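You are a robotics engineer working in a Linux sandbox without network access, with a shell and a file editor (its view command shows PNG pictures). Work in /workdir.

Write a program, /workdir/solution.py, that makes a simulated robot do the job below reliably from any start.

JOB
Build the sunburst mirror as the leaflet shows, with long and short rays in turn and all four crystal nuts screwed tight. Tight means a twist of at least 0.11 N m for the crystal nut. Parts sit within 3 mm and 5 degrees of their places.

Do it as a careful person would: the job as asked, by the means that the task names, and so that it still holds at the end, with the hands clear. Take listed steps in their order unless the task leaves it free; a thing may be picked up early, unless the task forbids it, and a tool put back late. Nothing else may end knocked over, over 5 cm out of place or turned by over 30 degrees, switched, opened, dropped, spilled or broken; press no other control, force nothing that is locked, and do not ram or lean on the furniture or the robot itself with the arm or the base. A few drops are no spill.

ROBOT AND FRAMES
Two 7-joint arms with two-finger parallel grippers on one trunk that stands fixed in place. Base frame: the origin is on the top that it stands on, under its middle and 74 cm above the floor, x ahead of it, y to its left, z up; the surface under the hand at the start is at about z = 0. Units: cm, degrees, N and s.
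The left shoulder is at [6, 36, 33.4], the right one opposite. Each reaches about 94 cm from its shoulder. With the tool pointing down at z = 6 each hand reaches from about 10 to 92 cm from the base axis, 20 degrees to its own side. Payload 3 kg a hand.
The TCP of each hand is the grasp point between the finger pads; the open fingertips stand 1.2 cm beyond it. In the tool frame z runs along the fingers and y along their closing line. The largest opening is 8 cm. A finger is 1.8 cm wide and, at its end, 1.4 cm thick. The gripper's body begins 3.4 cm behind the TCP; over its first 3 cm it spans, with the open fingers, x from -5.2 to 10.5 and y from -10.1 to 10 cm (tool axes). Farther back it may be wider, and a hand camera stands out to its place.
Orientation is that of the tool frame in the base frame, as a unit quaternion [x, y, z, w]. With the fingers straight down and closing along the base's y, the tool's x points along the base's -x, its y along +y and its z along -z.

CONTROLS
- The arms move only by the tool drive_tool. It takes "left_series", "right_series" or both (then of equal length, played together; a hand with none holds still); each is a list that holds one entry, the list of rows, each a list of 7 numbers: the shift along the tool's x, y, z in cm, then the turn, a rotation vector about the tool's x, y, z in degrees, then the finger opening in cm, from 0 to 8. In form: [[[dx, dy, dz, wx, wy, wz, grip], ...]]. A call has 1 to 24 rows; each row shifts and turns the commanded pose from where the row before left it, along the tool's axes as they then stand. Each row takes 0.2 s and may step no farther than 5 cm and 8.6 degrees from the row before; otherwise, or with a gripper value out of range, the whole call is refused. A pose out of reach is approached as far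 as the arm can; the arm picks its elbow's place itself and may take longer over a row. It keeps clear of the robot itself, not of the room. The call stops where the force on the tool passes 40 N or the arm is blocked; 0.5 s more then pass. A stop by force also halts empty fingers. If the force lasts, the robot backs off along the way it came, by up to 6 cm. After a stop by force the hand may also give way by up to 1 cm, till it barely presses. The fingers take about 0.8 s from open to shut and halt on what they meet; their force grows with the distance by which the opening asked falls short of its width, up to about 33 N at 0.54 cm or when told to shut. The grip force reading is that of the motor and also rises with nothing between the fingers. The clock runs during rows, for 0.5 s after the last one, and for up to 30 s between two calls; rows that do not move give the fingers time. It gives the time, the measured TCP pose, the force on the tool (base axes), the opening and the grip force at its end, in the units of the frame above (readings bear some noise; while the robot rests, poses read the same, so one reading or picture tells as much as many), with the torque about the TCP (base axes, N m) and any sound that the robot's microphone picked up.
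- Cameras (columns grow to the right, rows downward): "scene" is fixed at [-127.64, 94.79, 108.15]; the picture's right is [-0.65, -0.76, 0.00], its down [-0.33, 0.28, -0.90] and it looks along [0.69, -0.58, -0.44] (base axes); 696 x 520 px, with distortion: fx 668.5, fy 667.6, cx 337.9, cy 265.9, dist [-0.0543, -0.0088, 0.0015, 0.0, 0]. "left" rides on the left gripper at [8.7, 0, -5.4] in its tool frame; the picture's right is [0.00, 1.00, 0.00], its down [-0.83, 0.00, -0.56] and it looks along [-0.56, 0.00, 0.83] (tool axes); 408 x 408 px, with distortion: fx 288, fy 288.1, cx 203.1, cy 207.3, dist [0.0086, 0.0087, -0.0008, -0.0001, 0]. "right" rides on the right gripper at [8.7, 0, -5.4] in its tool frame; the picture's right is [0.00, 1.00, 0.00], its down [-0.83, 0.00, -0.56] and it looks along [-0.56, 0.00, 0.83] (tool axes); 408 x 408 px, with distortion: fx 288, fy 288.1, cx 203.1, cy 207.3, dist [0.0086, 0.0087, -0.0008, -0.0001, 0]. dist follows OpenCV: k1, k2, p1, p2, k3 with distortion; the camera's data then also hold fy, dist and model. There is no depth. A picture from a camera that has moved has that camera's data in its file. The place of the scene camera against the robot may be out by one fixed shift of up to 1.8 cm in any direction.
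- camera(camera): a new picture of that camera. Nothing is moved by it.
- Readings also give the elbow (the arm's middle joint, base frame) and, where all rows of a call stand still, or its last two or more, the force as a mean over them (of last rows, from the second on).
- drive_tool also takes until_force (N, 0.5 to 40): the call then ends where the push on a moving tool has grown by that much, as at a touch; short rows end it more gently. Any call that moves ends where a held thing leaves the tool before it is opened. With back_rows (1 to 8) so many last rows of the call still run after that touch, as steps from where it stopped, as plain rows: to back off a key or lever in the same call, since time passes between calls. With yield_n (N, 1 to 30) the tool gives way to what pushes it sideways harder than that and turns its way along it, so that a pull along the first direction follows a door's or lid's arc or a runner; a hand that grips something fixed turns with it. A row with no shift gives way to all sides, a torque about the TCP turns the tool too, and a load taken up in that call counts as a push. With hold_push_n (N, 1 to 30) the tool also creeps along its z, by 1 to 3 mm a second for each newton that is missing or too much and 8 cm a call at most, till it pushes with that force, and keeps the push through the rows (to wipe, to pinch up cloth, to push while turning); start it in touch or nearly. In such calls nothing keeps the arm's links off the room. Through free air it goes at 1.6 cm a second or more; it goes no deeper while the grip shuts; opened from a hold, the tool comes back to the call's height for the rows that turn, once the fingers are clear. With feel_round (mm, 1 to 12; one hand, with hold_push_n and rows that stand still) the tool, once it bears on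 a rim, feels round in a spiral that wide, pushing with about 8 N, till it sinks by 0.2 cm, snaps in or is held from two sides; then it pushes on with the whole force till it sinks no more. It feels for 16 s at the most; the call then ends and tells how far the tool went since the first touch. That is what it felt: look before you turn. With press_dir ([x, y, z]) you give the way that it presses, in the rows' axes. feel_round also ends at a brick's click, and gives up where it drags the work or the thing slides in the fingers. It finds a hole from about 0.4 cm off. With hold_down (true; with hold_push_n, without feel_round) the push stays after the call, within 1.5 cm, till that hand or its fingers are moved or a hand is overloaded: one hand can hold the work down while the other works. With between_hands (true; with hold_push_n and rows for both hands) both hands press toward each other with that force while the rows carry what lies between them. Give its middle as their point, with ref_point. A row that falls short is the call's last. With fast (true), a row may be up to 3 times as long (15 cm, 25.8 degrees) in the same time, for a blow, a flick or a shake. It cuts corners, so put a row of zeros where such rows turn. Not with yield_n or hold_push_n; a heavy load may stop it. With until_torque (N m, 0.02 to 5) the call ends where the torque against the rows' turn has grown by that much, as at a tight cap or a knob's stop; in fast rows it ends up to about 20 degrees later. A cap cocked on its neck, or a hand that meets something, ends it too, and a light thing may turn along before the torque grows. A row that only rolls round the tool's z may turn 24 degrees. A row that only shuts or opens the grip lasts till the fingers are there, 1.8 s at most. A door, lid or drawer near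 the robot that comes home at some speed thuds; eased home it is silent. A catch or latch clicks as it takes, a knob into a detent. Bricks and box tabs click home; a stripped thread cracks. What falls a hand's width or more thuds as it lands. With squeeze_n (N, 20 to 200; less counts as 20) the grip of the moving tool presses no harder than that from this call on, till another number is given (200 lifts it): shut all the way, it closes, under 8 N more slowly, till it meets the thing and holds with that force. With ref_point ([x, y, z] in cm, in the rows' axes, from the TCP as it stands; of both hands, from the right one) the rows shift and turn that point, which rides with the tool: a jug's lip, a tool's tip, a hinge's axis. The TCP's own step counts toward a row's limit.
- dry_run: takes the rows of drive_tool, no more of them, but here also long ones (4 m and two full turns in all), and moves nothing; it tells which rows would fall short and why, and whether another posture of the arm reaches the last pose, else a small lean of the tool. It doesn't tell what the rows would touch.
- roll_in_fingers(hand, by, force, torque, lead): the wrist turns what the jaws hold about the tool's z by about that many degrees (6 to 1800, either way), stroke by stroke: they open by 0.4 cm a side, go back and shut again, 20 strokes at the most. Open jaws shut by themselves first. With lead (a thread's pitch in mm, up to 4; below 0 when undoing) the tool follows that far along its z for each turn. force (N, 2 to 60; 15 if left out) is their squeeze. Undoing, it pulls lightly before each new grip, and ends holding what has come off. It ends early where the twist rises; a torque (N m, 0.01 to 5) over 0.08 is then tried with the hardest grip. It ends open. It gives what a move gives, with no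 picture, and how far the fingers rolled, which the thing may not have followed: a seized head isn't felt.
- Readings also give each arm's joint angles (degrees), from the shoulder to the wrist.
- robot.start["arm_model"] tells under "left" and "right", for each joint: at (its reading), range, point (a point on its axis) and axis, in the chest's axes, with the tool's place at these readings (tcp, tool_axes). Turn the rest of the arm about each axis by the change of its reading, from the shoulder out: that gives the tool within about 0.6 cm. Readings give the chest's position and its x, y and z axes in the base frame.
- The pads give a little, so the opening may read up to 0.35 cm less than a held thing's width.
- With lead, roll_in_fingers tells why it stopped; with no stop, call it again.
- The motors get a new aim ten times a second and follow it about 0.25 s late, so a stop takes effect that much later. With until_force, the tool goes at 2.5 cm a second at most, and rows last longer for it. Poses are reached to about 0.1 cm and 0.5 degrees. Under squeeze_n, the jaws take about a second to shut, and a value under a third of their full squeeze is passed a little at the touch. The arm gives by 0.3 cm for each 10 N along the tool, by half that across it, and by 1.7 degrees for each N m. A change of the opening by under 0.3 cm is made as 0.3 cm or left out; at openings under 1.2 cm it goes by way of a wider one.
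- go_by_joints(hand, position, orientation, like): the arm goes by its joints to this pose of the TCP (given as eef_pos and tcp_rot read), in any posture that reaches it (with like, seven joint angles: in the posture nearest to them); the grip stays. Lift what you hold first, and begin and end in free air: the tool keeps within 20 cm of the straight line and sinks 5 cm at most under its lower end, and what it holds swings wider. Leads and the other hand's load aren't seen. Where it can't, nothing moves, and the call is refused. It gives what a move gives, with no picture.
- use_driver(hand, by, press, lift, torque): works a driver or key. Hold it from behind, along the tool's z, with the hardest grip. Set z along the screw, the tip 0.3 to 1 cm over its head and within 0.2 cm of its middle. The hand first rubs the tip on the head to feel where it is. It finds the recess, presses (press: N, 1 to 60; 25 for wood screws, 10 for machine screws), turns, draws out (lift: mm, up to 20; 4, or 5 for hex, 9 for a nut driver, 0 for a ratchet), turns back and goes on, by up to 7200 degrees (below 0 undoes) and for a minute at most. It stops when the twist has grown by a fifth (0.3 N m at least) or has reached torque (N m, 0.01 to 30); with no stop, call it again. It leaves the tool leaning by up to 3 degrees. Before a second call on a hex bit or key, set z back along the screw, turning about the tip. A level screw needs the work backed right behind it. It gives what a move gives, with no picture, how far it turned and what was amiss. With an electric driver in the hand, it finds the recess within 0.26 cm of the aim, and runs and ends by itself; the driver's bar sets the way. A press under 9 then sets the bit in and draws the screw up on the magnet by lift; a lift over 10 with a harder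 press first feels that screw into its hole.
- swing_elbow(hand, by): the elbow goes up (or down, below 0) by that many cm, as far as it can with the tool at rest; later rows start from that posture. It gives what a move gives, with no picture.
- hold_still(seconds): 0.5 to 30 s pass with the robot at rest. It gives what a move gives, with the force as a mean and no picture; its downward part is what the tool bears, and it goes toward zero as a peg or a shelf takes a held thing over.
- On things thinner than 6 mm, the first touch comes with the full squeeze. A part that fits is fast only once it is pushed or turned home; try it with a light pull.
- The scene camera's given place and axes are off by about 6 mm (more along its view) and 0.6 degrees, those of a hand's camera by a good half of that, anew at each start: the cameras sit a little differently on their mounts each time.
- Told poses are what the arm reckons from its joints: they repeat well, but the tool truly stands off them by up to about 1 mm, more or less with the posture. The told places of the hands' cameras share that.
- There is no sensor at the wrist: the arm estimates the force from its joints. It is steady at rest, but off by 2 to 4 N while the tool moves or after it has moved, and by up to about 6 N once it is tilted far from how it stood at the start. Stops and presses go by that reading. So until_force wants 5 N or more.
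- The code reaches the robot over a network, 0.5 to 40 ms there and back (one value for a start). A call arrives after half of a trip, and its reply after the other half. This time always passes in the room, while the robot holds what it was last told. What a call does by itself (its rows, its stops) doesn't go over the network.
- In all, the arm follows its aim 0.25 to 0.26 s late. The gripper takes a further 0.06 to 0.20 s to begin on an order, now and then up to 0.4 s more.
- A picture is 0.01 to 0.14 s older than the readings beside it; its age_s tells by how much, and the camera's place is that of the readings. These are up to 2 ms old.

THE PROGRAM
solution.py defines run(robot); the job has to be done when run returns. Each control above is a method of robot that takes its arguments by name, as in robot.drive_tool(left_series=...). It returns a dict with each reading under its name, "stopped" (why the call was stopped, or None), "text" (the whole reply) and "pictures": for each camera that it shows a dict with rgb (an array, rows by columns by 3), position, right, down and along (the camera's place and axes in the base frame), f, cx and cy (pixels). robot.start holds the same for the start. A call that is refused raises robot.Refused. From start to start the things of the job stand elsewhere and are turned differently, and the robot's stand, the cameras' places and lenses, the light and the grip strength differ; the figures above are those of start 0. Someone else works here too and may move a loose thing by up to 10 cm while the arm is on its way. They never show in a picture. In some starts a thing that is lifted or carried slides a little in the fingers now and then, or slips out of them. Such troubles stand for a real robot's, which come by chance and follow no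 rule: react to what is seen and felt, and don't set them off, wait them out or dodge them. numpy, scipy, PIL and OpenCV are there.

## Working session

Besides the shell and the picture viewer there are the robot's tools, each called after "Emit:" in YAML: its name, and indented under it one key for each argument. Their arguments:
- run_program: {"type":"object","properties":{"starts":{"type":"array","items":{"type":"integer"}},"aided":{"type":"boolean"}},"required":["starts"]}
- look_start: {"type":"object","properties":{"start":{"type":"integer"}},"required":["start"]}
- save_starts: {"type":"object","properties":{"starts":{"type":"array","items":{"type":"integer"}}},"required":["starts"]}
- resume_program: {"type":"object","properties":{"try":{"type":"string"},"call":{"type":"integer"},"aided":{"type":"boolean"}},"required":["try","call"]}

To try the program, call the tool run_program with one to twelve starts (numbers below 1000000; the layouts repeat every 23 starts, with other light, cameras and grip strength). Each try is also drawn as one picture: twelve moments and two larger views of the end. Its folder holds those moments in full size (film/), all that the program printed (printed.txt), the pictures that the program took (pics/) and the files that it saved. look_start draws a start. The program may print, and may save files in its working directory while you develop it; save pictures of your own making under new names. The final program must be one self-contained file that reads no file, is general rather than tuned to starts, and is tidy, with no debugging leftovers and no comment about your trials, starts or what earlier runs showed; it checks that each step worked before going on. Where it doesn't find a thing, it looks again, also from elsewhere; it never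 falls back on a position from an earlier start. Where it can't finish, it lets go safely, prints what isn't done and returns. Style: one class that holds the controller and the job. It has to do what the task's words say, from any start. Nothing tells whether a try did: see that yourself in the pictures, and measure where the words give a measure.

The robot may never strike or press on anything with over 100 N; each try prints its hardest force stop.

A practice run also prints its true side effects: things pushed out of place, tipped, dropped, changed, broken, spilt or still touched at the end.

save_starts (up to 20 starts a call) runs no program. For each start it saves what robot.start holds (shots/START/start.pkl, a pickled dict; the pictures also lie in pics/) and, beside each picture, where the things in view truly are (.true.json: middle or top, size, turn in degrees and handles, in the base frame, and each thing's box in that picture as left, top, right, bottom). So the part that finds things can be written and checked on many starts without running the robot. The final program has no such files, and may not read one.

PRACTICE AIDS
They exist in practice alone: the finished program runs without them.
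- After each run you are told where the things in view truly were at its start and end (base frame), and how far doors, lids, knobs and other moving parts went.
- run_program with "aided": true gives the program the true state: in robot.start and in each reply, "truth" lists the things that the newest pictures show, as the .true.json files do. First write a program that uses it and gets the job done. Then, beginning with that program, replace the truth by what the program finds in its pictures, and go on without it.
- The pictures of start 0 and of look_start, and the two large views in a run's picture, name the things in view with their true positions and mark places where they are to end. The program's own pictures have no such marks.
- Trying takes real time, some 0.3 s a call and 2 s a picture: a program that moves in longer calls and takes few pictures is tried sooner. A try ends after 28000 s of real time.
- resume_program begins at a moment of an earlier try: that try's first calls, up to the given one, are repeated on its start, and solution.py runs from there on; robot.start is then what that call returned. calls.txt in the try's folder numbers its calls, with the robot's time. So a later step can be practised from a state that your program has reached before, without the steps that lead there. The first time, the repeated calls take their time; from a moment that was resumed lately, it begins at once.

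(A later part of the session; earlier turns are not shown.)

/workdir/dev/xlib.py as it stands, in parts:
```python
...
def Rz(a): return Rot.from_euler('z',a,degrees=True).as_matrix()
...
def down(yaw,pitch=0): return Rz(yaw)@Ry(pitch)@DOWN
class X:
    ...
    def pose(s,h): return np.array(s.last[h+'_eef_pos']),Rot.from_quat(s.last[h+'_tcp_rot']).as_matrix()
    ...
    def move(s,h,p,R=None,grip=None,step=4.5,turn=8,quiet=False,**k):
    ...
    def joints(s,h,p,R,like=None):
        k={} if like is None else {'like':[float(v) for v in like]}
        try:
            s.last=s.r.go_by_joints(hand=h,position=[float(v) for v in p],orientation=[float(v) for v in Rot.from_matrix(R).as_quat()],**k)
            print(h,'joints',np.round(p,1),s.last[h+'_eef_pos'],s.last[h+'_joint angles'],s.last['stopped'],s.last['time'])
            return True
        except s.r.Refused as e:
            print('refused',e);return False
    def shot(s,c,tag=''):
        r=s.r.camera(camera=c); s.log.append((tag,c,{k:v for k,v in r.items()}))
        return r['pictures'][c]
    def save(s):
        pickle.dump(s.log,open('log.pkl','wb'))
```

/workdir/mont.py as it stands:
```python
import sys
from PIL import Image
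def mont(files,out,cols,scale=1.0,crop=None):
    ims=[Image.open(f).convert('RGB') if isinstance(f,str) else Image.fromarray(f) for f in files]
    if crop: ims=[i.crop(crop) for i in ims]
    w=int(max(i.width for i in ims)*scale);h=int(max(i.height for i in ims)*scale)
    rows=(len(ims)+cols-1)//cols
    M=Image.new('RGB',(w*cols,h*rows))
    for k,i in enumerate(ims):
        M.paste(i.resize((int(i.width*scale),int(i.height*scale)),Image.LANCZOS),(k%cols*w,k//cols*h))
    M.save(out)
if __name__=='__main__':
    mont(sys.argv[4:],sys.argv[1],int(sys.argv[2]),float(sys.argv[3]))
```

View /workdir/v/a.png

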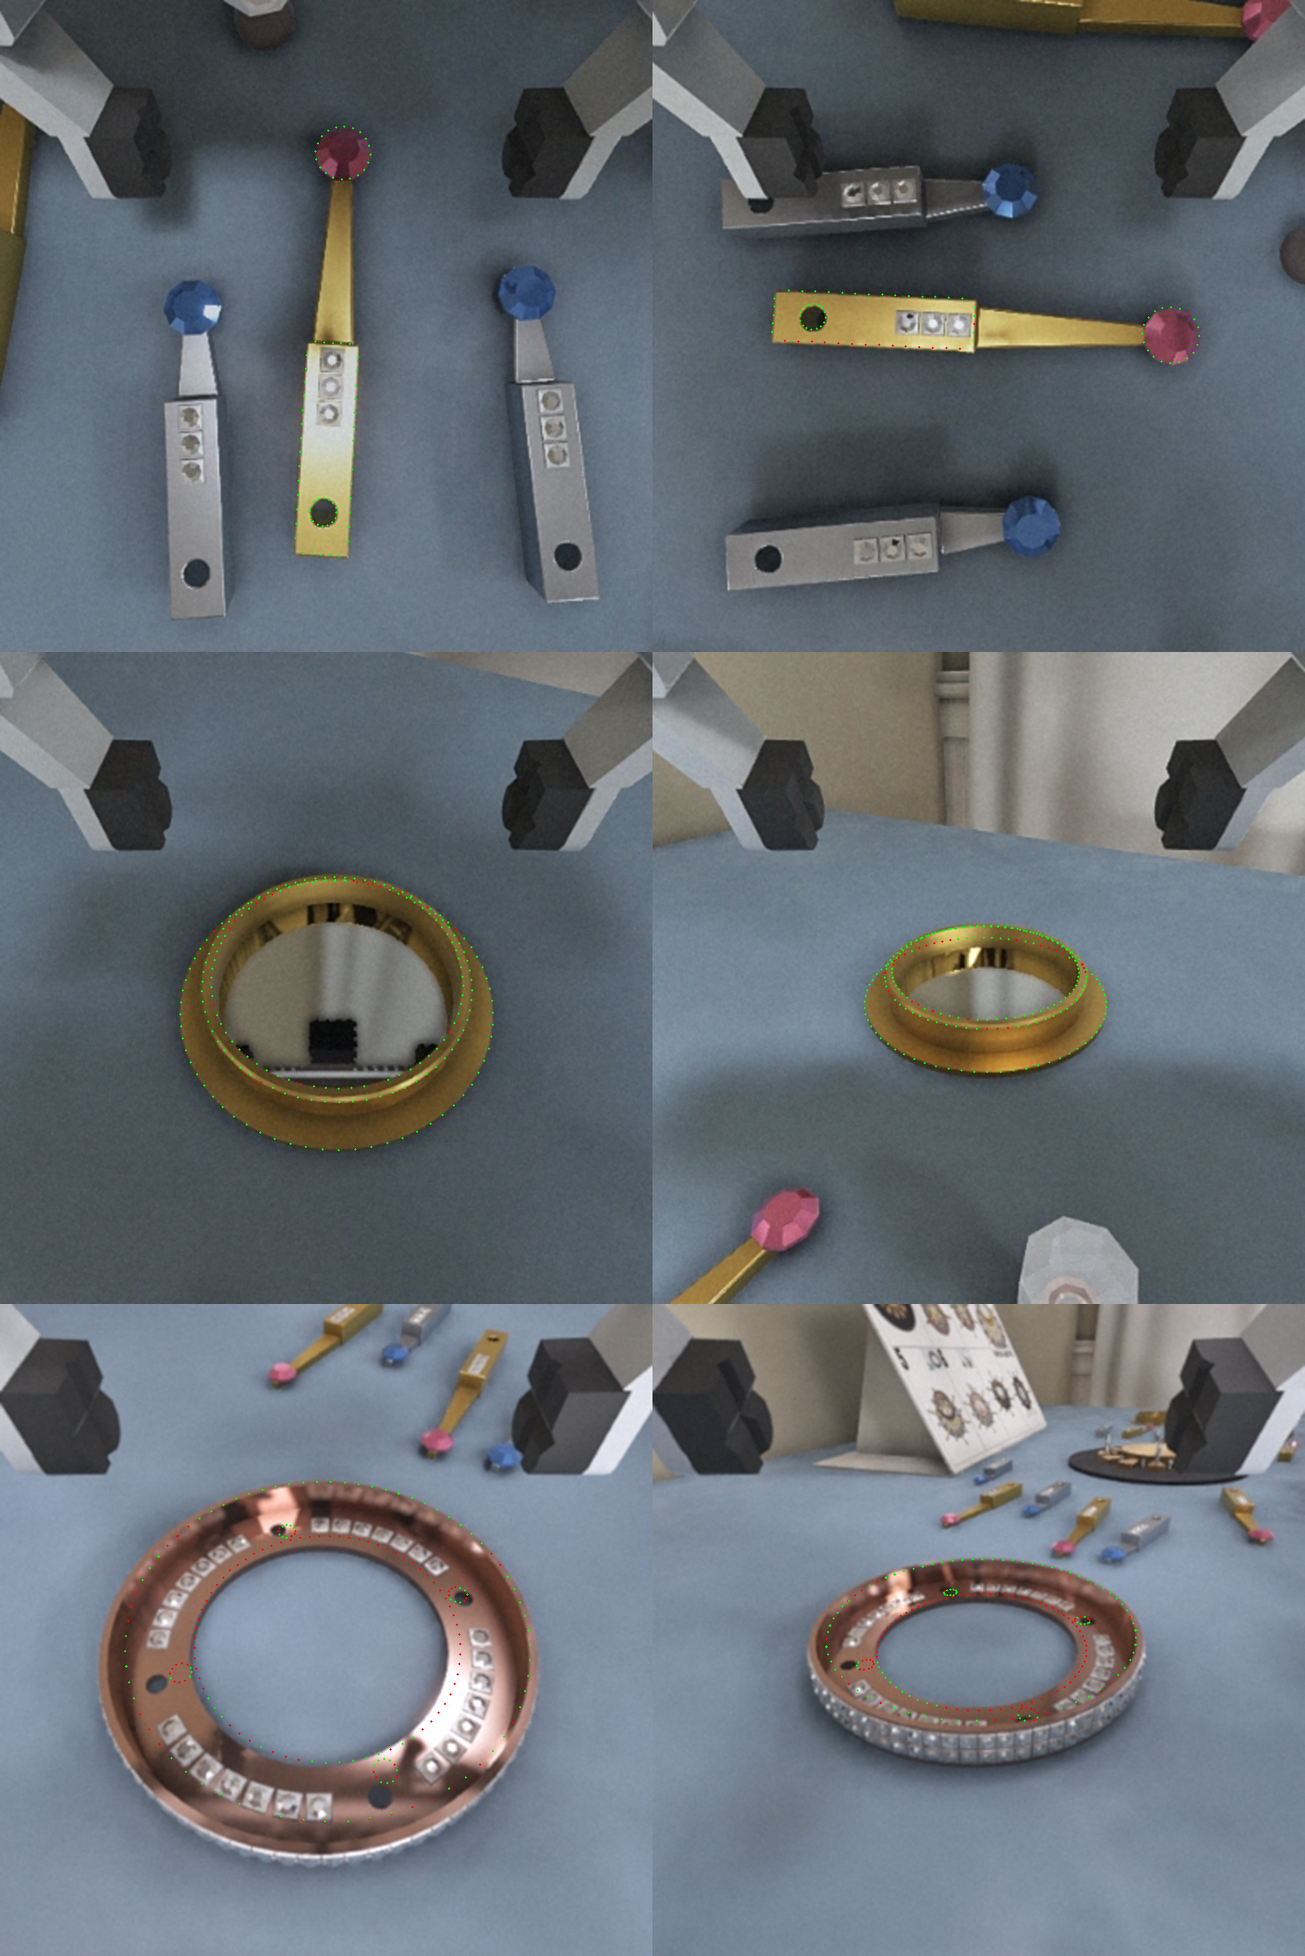

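View /workdir/v/b.png

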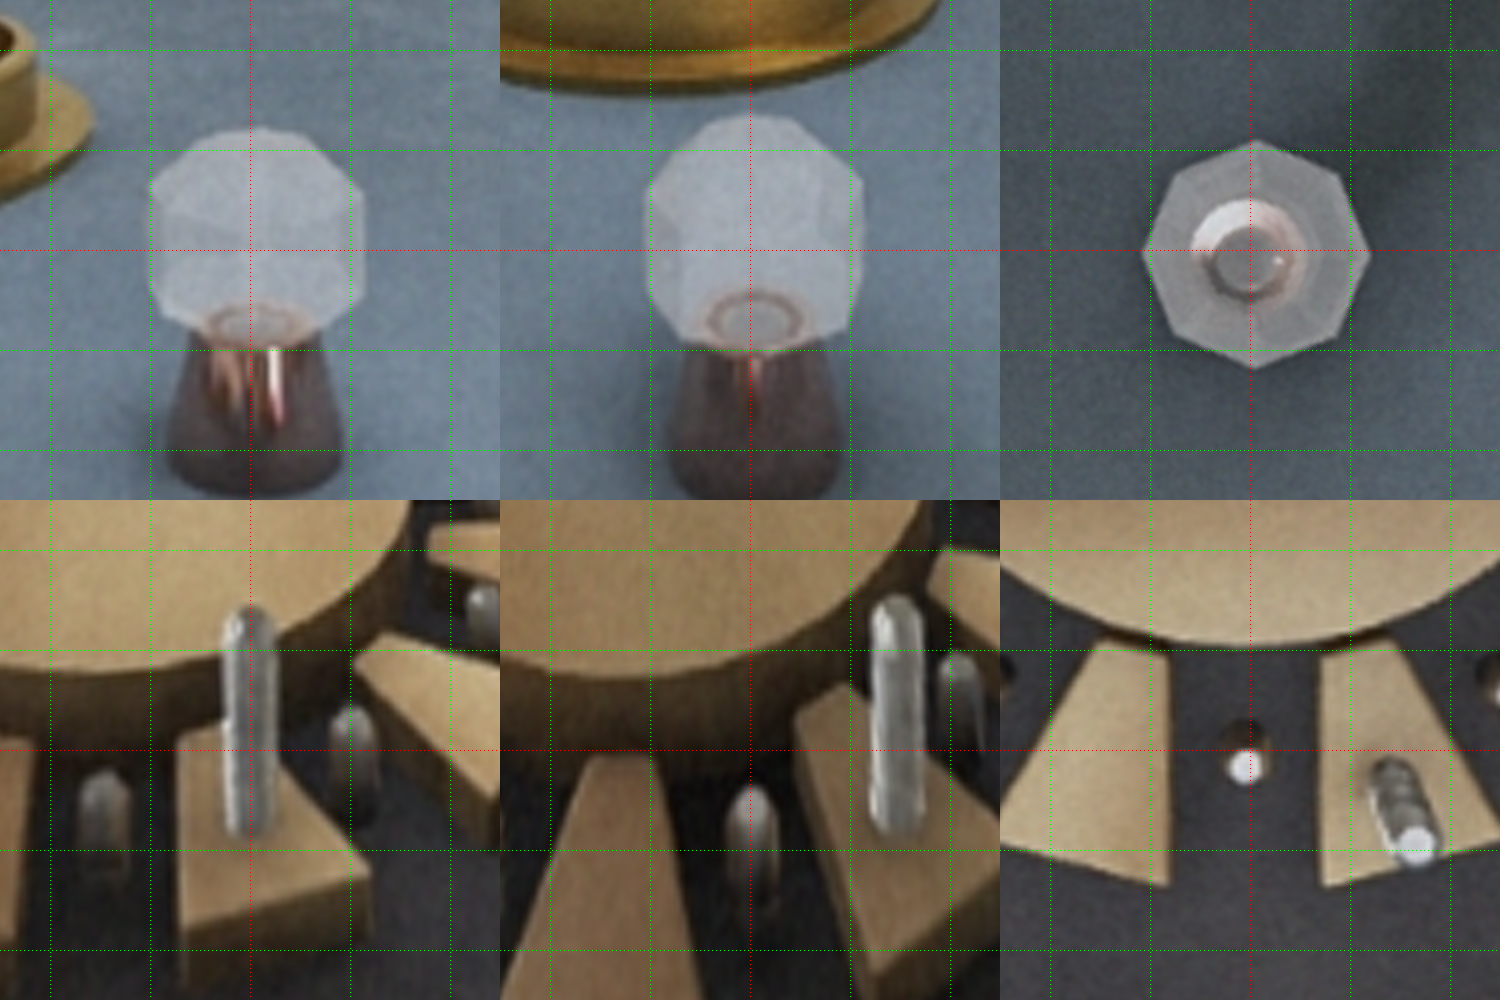

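```bash
cd /workdir; cat >> dev/xlib.py <<'E'
class Kin:
    def __init__(s,start,h):
        m=start['arm_model'][h];s.at=np.array(m['at']);s.rng=np.array(m['range']);c=np.array(start['chest position'])
        s.pt=np.array(m['point'])+c;s.ax=np.array(m['axis']);s.ax/=np.linalg.norm(s.ax,axis=1)[:,None];s.tcp=np.array(m['tcp'])+c;s.R=np.array(m['tool_axes']).T
    def fk(s,q):
        R=np.eye(3);t=np.zeros(3);P=[];A=[]
        for i in range(7):
            P.append(R@s.pt[i]+t);A.append(R@s.ax[i])
            Q=Rot.from_rotvec(s.ax[i]*(q[i]-s.at[i]),degrees=True).as_matrix()
            t=t+R@(s.pt[i]-Q@s.pt[i]);R=R@Q
        return R@s.tcp+t,R@s.R,np.array(P),np.array(A)
    def ik(s,p,R,q0,lock=2):
        q=np.array(q0,float)
        for it in range(60):
            t,Q,P,A=s.fk(q);e=np.r_[p-t,20*Rot.from_matrix(R@Q.T).as_rotvec()]
            if np.linalg.norm(e)<1e-3:break
            J=np.vstack([np.cross(A,t-P).T,20*A.T]);J[:,lock]=0
            d=np.degrees(J.T@np.linalg.solve(J@J.T+.5*np.eye(6),e));q+=d*min(1,20/abs(d).max())
        return q,np.linalg.norm(e)
E
cat > dev/e3.py <<'E'
def run(robot):
    x=X(robot);K=Kin(robot.start,'right')
    def gj(p,R,yaw):
        az=np.degrees(np.arctan2(p[1]+36,p[0]-6))
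        q,e=K.ik(np.array(p,float),R,[az,10,0,140,0,40,az-yaw]);print('ik',q.round(1),e.round(2))
        t=time.time();x.joints('right',p,R,q);print('   real',round(time.time()-t,2),x.last['right_tcp_rot'])
    x.move('left',[45,0,40],down(0))
    x.joints('left',[35,60,40],down(40))
    gj([20,-70,20],down(-60),-60)
    gj([30,-62,10],down(-90),-90)
    gj([30,-62,10],down(60),60)
    gj([26.8,-63.7,6],down(-93),-93)
    x.move('right',[26.8,-63.7,4],down(-93),grip=2.3);x.shot('right','pre')
    x.move('right',[26.8,-63.7,1.35],down(-93));x.shot('right','at')
    x.move('right',[26.8,-63.7,1.35],down(-93),grip=0);x.shot('right','grip')
    x.move('right',[26.8,-63.7,4.35],down(-93));x.shot('right','lift')
    r=robot.swing_elbow(hand='right',by=-10);print(r['text']);x.last=r
    r=robot.swing_elbow(hand='right',by=30);print(r['text']);x.last=r
    x.move('right',[26.8,-63.7,1.0],down(-93),until_force=6,step=.5);x.shot('right','down');print(x.last['text'])
    x.move('right',x.pose('right')[0],grip=2.3)
    x.move('right',[26.8,-63.7,8],down(-93),grip=0);x.shot('right','shut')
    x.move('right',[26.8,-63.7,8],down(-93),grip=2.3);x.shot('right','open')
    # stud
    D=np.array([28.737,-44.552,0]);a=-92.58+15+90;S=D+5.8*Rz(a)[:,0]
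    gj(S+[0,0,8],down(a),a);x.shot('right','stud')
    x.move('right',S+[0,0,3.3],down(a));x.shot('right','stud')
    x.move('right',S+[0,0,3.3],down(a),grip=0);x.shot('right','stud')
    x.move('right',S+[2,0,3.3],down(a),step=.5);print(x.last['text'])
    x.move('right',S+[2,3,3.3],down(a),step=.5);x.shot('right','stud');print(x.log[-1][2]['truth'][0])
    x.move('right',S+[2,3,3.8],down(a),step=.5);x.shot('right','stud');print(x.log[-1][2]['truth'][0]);print(robot.hold_still(seconds=1)['text'])
    x.move('right',S+[2,3,5.8],down(a),step=.5);x.shot('right','stud');print(x.log[-1][2]['truth'][0]);print(robot.hold_still(seconds=1)['text'])
    x.move('right',S+[2,3,3.3],down(a),step=.5)
    x.move('right',S+[2,3,3.3],down(a),grip=2.3)
    x.move('right',S+[2,3,10],down(a));x.shot('right','stud');print(x.log[-1][2]['truth'][0])
    gj([25,-5,15],down(0),0)
    for p,R in [([25,35,15],down(-90)),([-5,-5,15],down(0))][:1]:
        x.joints('left',[30,30,22],down(-100,-35));x.shot('left','hand')
        x.move('right',[25,-5,15],down(90));x.shot('left','hand')
    x.save()
E
cat dev/xlib.py dev/e3.py > solution.py
```

```text
(no output)
```

Emit:
run_program:
  starts: [0]
  aided: true

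```text
start 0: the program ran to its end; ended at 61 s after 47 calls; force stops 0; side effects: none; picture: runs/005_start0/film.png
truly, at the start (base frame, cm): backing disc middle [28.7, -44.5, 1.7], turned -92.0 degrees; long gold ray middle [17.9, -26.0, 0.6], turned 106.0 degrees; short silver ray middle [23.9, -16.4, 0.6], turned 81.0 degrees; long gold ray middle [28.1, -17.4, 0.6], turned 94.0 degrees; short silver ray middle [33.3, -22.8, 0.6], turned 91.0 degrees; long gold ray middle [37.6, -18.9, 0.6], turned 88.0 degrees; short silver ray middle [43.0, -30.3, 0.6], turned 97.0 degrees; long gold ray middle [15.0, -58.8, 0.6], turned -95.0 degrees; short silver ray middle [20.9, -62.8, 0.6], turned -85.0 degrees; long gold ray middle [26.7, -65.4, 0.6], turned -93.0 degrees; short silver ray middle [30.4, -62.4, 0.6], turned -86.0 degrees; long gold ray middle [36.4, -68.5, 0.6], turned -97.0 degrees; short silver ray middle [41.5, -66.5, 0.6], turned -84.0 degrees; gold-rimmed mirror middle [36.7, -85.5, 0.8], turned -112.0 degrees; copper bezel middle [27.0, 0.4, 0.8], turned -57.0 degrees; crystal nut middle [28.8, -74.8, 1.6], turned -54.0 degrees
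truly, at the end (base frame, cm): backing disc middle [30.8, -42.2, 1.7], turned -85.0 degrees; long gold ray middle [17.9, -26.0, 0.6], turned 106.0 degrees; short silver ray middle [23.9, -16.4, 0.6], turned 81.0 degrees; long gold ray middle [28.1, -17.4, 0.6], turned 94.0 degrees; short silver ray middle [33.3, -22.8, 0.6], turned 91.0 degrees; long gold ray middle [37.6, -18.9, 0.6], turned 88.0 degrees; short silver ray middle [43.0, -30.3, 0.6], turned 97.0 degrees; long gold ray middle [15.0, -58.8, 0.6], turned -95.0 degrees; short silver ray middle [20.9, -62.8, 0.6], turned -85.0 degrees; long gold ray middle [29.5, -65.6, 0.6], turned -77.0 degrees; short silver ray middle [30.7, -62.3, 0.6], turned -85.0 degrees; long gold ray middle [36.4, -68.5, 0.6], turned -97.0 degrees; short silver ray middle [41.5, -66.5, 0.6], turned -84.0 degrees; gold-rimmed mirror middle [36.7, -85.5, 0.8], turned -112.0 degrees; copper bezel middle [27.0, 0.4, 0.8], turned -57.0 degrees; crystal nut middle [28.8, -74.8, 1.6], turned -54.0 degrees

right_mean force: [0.31, -0.16, -6.51]
right_wrist_torque: [-0.15, 0.17, -0.03]
right_width: 0.44
right_finger_force: 33.4
right_joint angles: [-106.4, -30.4, 120.0, 161.0, 84.6, 26.2, -79.0]
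right_elbow: [18.42, -19.3, 58.6]
chest position: [0.01, -0.02, 33.41]
chest axes: [[1.0, 0.0, -0.0001], [0.0, 1.0, 0.0001], [0.0001, -0.0001, 1.0]]
right to [ 36.4 -40.3   5.8] err [ 0.06 -0.08  0.22] [0.  0.  0.1] F [-1.8, -0.6, -6.0] w 0.44 33.0 q [-98.4, -25.8, 110.0, 163.7, 75.2, 25.0, -72.4] stop None t 43.2
{'name': 'backing disc', 'centre': [31.1, -42.3, 3.5], 'size': [20.4, 20.4, 3.4], 'yaw': -85.0, 'tilt': 10, 'foot_top_z': [-0.2, 7.2]}
time: 44.7
left_eef_pos: [35.0, 60.0, 39.97]
left_tcp_rot: [-0.342, 0.94, 0.002, 0.0]
left_force: [-0.6, 0.2, 0.1]
left_mean force: [-0.56, 0.14, -0.11]
left_wrist_torque: [0.08, -0.11, -0.15]
left_width: 8.0
left_finger_force: 0.1
left_joint angles: [-8.2, -37.0, -25.7, 140.0, -15.9, 74.7, 15.0]
left_elbow: [-7.48, 37.7, 63.12]
right_eef_pos: [36.45, -40.34, 6.03]
right_tcp_rot: [-0.107, 0.994, 0.0, 0.0]
right_force: [-0.1, 0.4, -5.4]
right_mean force: [-0.42, 0.21, -5.56]
right_wrist_torque: [-0.07, -0.09, 0.14]
right_width: 0.44
right_finger_force: 32.8
right_joint angles: [-98.2, -25.8, 109.9, 163.8, 75.1, 25.0, -72.3]
right_elbow: [15.99, -21.0, 60.62]
chest position: [0.01, -0.02, 33.41]
chest axes: [[1.0, 0.0, -0.0001], [0.0, 1.0, 0.0001], [0.0001, -0.0001, 1.0]]
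right to [ 36.4 -40.3   3.3] err [0.02 0.   0.03] [0. 0. 0.] F [2.1, 3.2, 2.2] w 0.44 33.2 q [-108.1, -30.9, 121.7, 160.5, 85.9, 26.0, -80.1] stop None t 46.4
right to [ 36.4 -40.3   3.3] err [ 0.02  0.03 -0.13] [ 0.   0.  -0.4] F [0.5, 1.4, -0.1] w 2.34 0.0 q [-108.4, -31.3, 122.2, 160.3, 86.5, 26.1, -81.0] stop None t 47.9
right to [ 36.4 -40.3  10. ] err [-0.1  -0.01  0.06] [ 0.  -0.1  0.1] F [-0.2, 0.2, -0.9] w 2.34 0.0 q [-75.7, -28.2, 85.4, 167.4, 64.2, 31.6, -63.5] stop None t 48.9
{'name': 'backing disc', 'centre': [30.8, -42.2, 1.7], 'size': [20.4, 20.4, 3.4], 'yaw': -85.0, 'tilt': 0, 'foot_top_z': [0.0, 3.4]}
ik [ 58.5 -10.1   0.  162.7   0.   27.4  58.5] 0.0
right joints [25 -5 15] [25.04, -4.98, 15.04] [56.1, -10.2, 2.6, 162.7, 0.8, 27.5, 58.0] None 53.3
   real 3.05 [0.0, 1.0, 0.0, 0.001]
left joints [30 30 22] [29.99, 30.0, 22.01] [-36.3, -46.6, 30.8, 172.7, 53.7, 79.2, -142.7] None 57.7
right to [25. -5. 15.] err [ 0.   -0.04  0.03] [-0.2  0.  -0.1] F [-0.1, -0.3, 0.6] w 2.34 0.1 q [65.1, -10.3, -7.3, 162.7, -2.6, 27.7, -29.9] stop None t 60.6
```

```bash
cd /workdir; grep -vE '^(left_|chest|right_(tcp|width|finger))' runs/005_start0/printed.txt | cut -c1-230 | head -75; python3 - <<'E'
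import pickle,numpy as np
from mont import mont
L=pickle.load(open('runs/005_start0/log.pkl','rb'))
ims=[r['pictures'][c]['rgb'][::-1,::-1].copy() for t,c,r in L]
print([t for t,c,r in L])
mont(ims,'v/a.png',4,1.0)
E
```

```text
left to [45.  0. 40.] err [-0.07  0.03  0.02] [ 0.2 -0.2 -0.1] F [-0.9, 0.5, -0.3] w 8.0 0.1 q [31.8, -5.7, 10.5, 115.0, 1.1, 70.4, 42.0] stop None t 1.1
left joints [35 60 40] [34.96, 60.03, 39.97] [-8.2, -37.1, -25.8, 140.0, -15.9, 74.7, 15.0] None 3.1
ik [-67.6 -18.3   0.  160.5   0.   37.8  -7.6] 0.0
right joints [ 20 -70  20] [20.05, -70.03, 20.04] [-66.3, -18.2, -1.4, 160.4, -0.7, 37.8, -7.1] None 5.7
   real 1.42 [0.5, 0.866, 0.0, 0.0]
ik [-47.3  -1.    0.  164.4   0.   16.6  42.7] 0.0
right joints [ 30 -62  10] [30.05, -61.97, 9.96] [-48.8, -0.9, 1.5, 164.3, -0.3, 16.6, 42.9] None 7.6
   real 1.38 [0.706, 0.708, -0.001, -0.001]
ik [ -47.3   -1.     0.   164.4    0.    16.6 -107.3] 0.0
right joints [ 30 -62  10] [30.05, -61.98, 9.96] [-43.3, -0.9, -4.0, 164.2, -0.4, 16.9, -106.9] None 11.8
   real 2.34 [-0.499, 0.866, 0.002, -0.001]
ik [-53.1   7.7   0.  164.5   0.    7.8  39.9] 0.0
right joints [ 26.8 -63.7   6. ] [26.81, -63.68, 6.06] [-50.5, 7.6, -2.1, 164.4, 1.4, 8.0, 38.8] None 16.0
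   real 2.67 [0.724, 0.69, -0.001, -0.001]
right to [ 26.8 -63.7   4. ] err [-0.01 -0.02 -0.04] [-0.2 -0.3  0.4] F [-0.5, 1.2, 1.3] w 2.3 0.0 q [-51.7, 12.8, -0.7, 163.5, 3.0, 3.4, 38.1] stop None t 17.2
right to [ 26.8  -63.7    1.35] err [ 0.03  0.07 -0.05] [ 0.2  0.1 -0.1] F [-0.9, 0.9, 1.7] w 2.3 0.1 q [-52.0, 19.2, -0.2, 161.6, 3.2, -0.6, 37.6] stop None t 17.9
right to [ 26.8  -63.7    1.35] err [-0.06 -0.03  0.06] [-0.1  0.5 -0.2] F [-0.6, 0.8, 1.8] w 1.32 33.0 q [-54.0, 18.9, 1.3, 161.6, 3.1, -0.3, 37.0] stop None t 18.6
right to [ 26.8  -63.7    4.35] err [0.07 0.05 0.02] [-0.2 -0.2  0.4] F [-0.6, -0.2, 1.3] w 1.32 32.9 q [-51.2, 11.8, -1.0, 163.8, 3.1, 4.1, 38.2] stop None t 19.3
time: 22.0
right_eef_pos: [26.89, -63.65, 4.34]
right_force: [1.5, 1.3, 0.4]
right_wrist_torque: [-0.14, 0.12, 0.01]
right_joint angles: [35.2, 46.0, -68.2, 155.4, 86.5, 41.9, -16.6]
right_elbow: [30.7, -27.91, 53.09]
time: 24.6
right_eef_pos: [26.8, -63.73, 4.33]
right_force: [0.5, 0.9, 0.2]
right_wrist_torque: [-0.26, -0.16, -0.12]
right_joint angles: [-47.2, 12.0, -3.3, 163.6, 10.0, 4.2, 33.0]
right_elbow: [15.59, -47.0, 62.59]
right hand out of reach, approached as far as the arm can: row 1
right to [ 26.8 -63.7   1. ] err [ 0.02 -0.01  0.29] [-0.1 -0.1 -0.2] F [1.0, -0.7, 0.8] w 1.32 32.6 q [-50.9, 19.4, 0.7, 161.6, 11.4, -1.1, 31.1] stop stopped in row 7 (right hand): the force on the tool changed by as much as was
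time: 26.8
right_eef_pos: [26.82, -63.71, 1.29]
right_force: [1.0, -0.7, 0.8]
right_wrist_torque: [-0.05, 0.12, 0.16]
right_joint angles: [-50.9, 19.4, 0.7, 161.6, 11.4, -1.1, 31.1]
right_elbow: [17.6, -50.1, 60.5]
right joints allow a turn about the tool's z of: [130.0, -300.0]
stopped in row 7 (right hand): the force on the tool changed by as much as was asked; the commanded pose now lies on the row's line, as far along as the tool got
right to [ 26.82 -63.71   1.29] err [ 0.    0.   -0.02] [0. 0. 0.] F [0.9, -0.7, 0.7] w 2.32 0.0 q [-51.0, 19.4, 0.7, 161.6, 11.4, -1.2, 31.1] stop None t 27.7
right to [ 26.8 -63.7   8. ] err [-0.02  0.04  0.04] [ 0.2  0.1 -0.2] F [-0.9, 0.0, -0.3] w 1.28 32.9 q [-40.1, 2.8, -12.2, 165.1, 2.3, 12.4, 38.2] stop None t 28.6
right to [ 26.8 -63.7   8. ] err [0.   0.   0.01] [-0.1 -0.1  0.4] F [-1.6, 0.5, 0.6] w 2.28 0.1 q [-40.2, 2.9, -12.0, 165.3, 3.2, 11.7, 38.1] stop None t 29.8
ik [-14.4  -3.1   0.  174.4   0.    8.7 -26.8] 0.0
right joints [ 34.4 -43.3   8. ] [34.4, -43.24, 8.02] [-58.0, -4.3, 50.1, 173.8, 19.7, 9.5, -39.9] None 32.4
   real 1.49 [-0.109, 0.994, -0.001, 0.0]
right to [ 34.4 -43.3   3.3] err [-0.03 -0.07 -0.02] [0.1 0.  0.1] F [-0.2, 0.4, 1.2] w 2.28 0.0 q [-111.1, -31.7, 120.1, 162.3, 89.1, 26.9, -88.1] stop None t 34.8
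right to [ 34.4 -43.3   3.3] err [ 0.01  0.01 -0.03] [0.  0.  0.1] F [-2.6, -0.6, 0.2] w 0.44 33.0 q [-111.1, -31.7, 120.2, 162.3, 89.1, 27.0, -87.9] stop None t 36.0
right to [ 36.4 -43.3   3.3] err [-0.05 -0.02 -0.09] [-0.   0.2 -0.3] F [-4.0, 0.6, 0.7] w 0.44 32.8 q [-112.2, -33.6, 120.4, 159.6, 86.2, 28.6, -85.5] stop None t 37.3
time: 37.3
right_eef_pos: [36.35, -43.32, 3.21]
right_force: [-4.0, 0.6, 0.7]
right_wrist_torque: [-0.06, 0.03, -0.01]
right_joint angles: [-112.2, -33.6, 120.4, 159.6, 86.2, 28.6, -85.5]
right_elbow: [20.51, -19.29, 57.39]
right joints allow a turn about the tool's z of: [200.0, -120.0]
right to [ 36.4 -40.3   3.3] err [0.03 0.01 0.02] [-0.1 -0.2  0.1] F [0.5, -0.7, 0.1] w 0.44 33.2 q [-107.7, -31.2, 121.4, 160.5, 86.7, 26.4, -80.7] stop None t 39.4
{'name': 'backing disc', 'centre': [30.9, -42.3, 1.8], 'size': [20.4, 20.4, 3.4], 'yaw': -85.0, 'tilt': 0, 'foot_top_z': [0.0, 3.5]}
right to [ 36.4 -40.3   3.8] err [-0.01  0.04 -0.06] [-0.1 -0.   0.1] F [0.6, 0.1, -6.6] w 0.44 32.7 q [-106.4, -30.4, 120.0, 161.0, 84.7, 26.1, -79.1] stop None t 40.1
{'name': 'backing disc', 'centre': [30.9, -42.3, 2.0], 'size': [20.4, 20.4, 3.4], 'yaw': -84.0, 'tilt': 2, 'foot_top_z': [0.0, 4.1]}
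time: 41.6
right_eef_pos: [36.4, -40.27, 3.74]
right_force: [0.3, -0.3, -6.8]
right_mean force: [0.31, -0.16, -6.51]
right_wrist_torque: [-0.15, 0.17, -0.03]
right_joint angles: [-106.4, -30.4, 120.0, 161.0, 84.6, 26.2, -79.0]
right_elbow: [18.42, -19.3, 58.6]
right to [ 36.4 -40.3   5.8] err [ 0.06 -0.08  0.22] [0.  0.  0.1] F [-1.8, -0.6, -6.0] w 0.44 33.0 q [-98.4, -25.8, 110.0, 163.7, 75.2, 25.0, -72.4] stop None t 43.2
{'name': 'backing disc', 'centre': [31.1, -42.3, 3.5], 'size': [20.4, 20.4, 3.4], 'yaw': -85.0, 'tilt': 10, 'foot_top_z': [-0.2, 7.2]}
time: 44.7
right_eef_pos: [36.45, -40.34, 6.03]
right_force: [-0.1, 0.4, -5.4]
right_mean force: [-0.42, 0.21, -5.56]
right_wrist_torque: [-0.07, -0.09, 0.14]
right_joint angles: [-98.2, -25.8, 109.9, 163.8, 75.1, 25.0, -72.3]
['pre', 'at', 'grip', 'lift', 'down', 'shut', 'open', 'stud', 'stud', 'stud', 'stud', 'stud', 'stud', 'stud', 'hand', 'hand']
```

View /workdir/v/a.png

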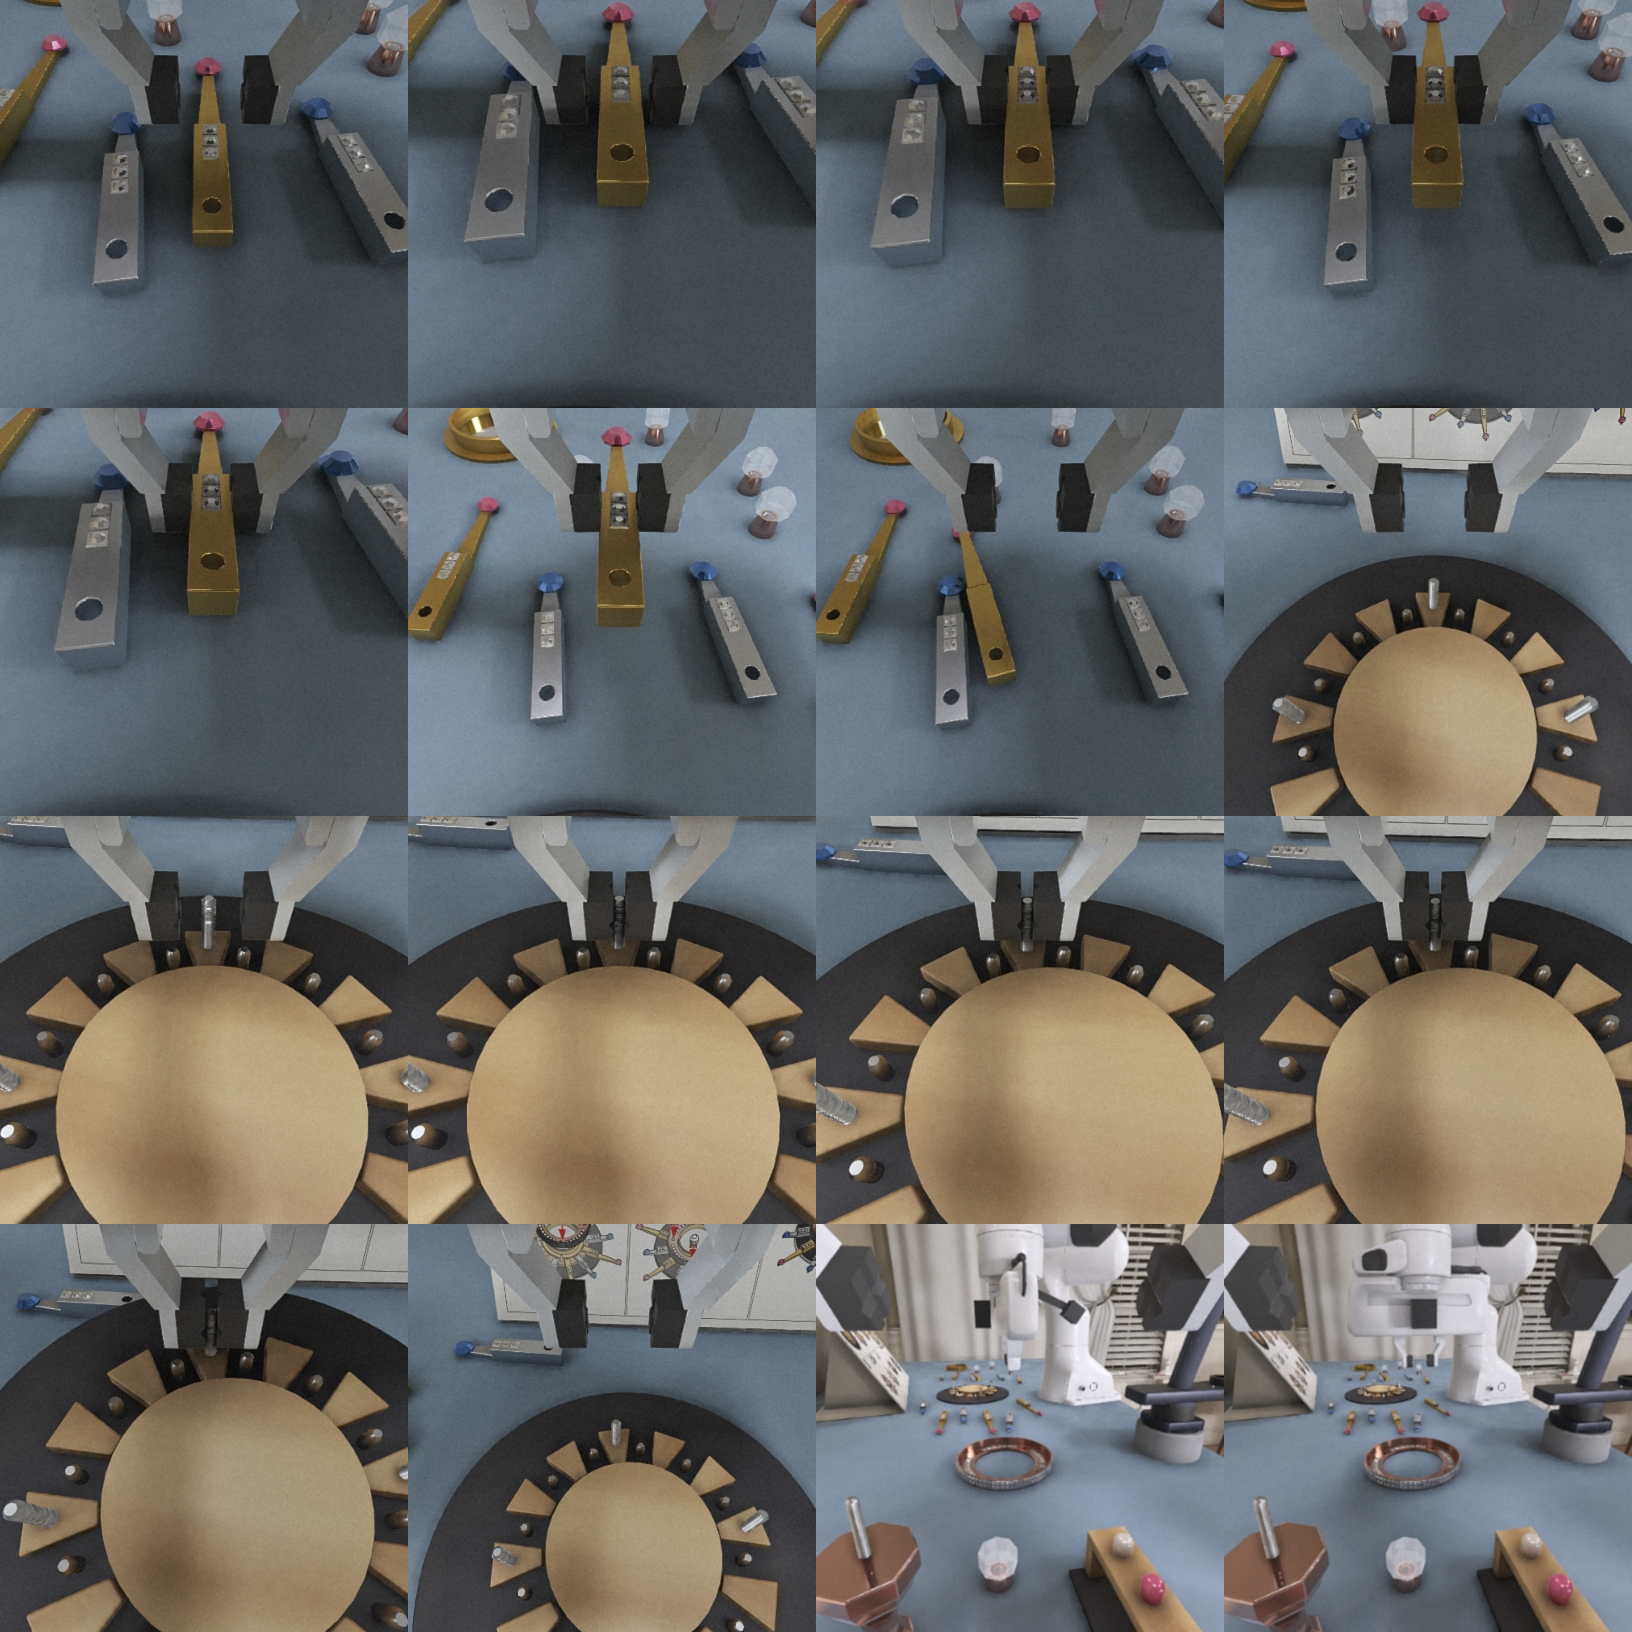

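```bash
cd /workdir
cat > dev/e4.py <<'E'
BASE={'left':np.array([6.,36,0]),'right':np.array([6.,-36,0])}
def run(robot):
    x=X(robot);K={h:Kin(robot.start,h) for h in BASE}
    def gj(h,az,r,z,pitch=0,rel=0):
        p=BASE[h]+Rz(az)@[r,0,z];sg=1 if h=='right' else -1
        q,e=K[h].ik(p,down(az+rel,pitch),[sg*az,10,0,140,0,40,-sg*rel])
        return x.joints(h,p,down(az+rel,pitch),q)
    for h in BASE:
        p,R=x.pose(h)
        if p[2]<32: x.move(h,[p[0],p[1],32],R,quiet=True)
    for h in BASE:
        gj(h,0,34,45,25);x.shot(h,'first')
    T={}
    def upd():
        for t,c,r in x.log:
            for th in r['truth']: T[(th['name'],tuple(th['centre']))]=th
    upd()
    D=[t for t in T.values() if t['name']=='backing disc'][0]
    h='left' if D['centre'][1]>0 else 'right';sg=1 if h=='right' else -1
    for az in [-80,-48,-16,16,48,78]:
        gj(h,sg*az,36,31,27);x.shot(h,'survey')
    for az in [50,15,-20,-55]:
        gj(h,sg*az,52,33,15);x.shot(h,'far')
    d=np.array(D['centre'])-BASE[h];az=np.degrees(np.arctan2(d[1],d[0]))
    gj(h,az,32,31,20)
    CAM=np.array([8.7,0,-5.4]);AL=np.array([-0.562,0,0.827])
    for rel,pitch,dist in [(0,40,22),(-60,32,20),(60,32,20),(0,28,16)]:
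        R=down(az+rel,pitch);p=np.array(D['centre'])-R@(CAM+AL*dist)
        x.move(h,p,R);x.shot(h,'cal')
    upd()
    pickle.dump(dict(log=x.log,truth=list(T.values()),hand=h),open('log.pkl','wb'))
E
cat dev/xlib.py dev/e4.py > solution.py
```

```text
(no output)
```

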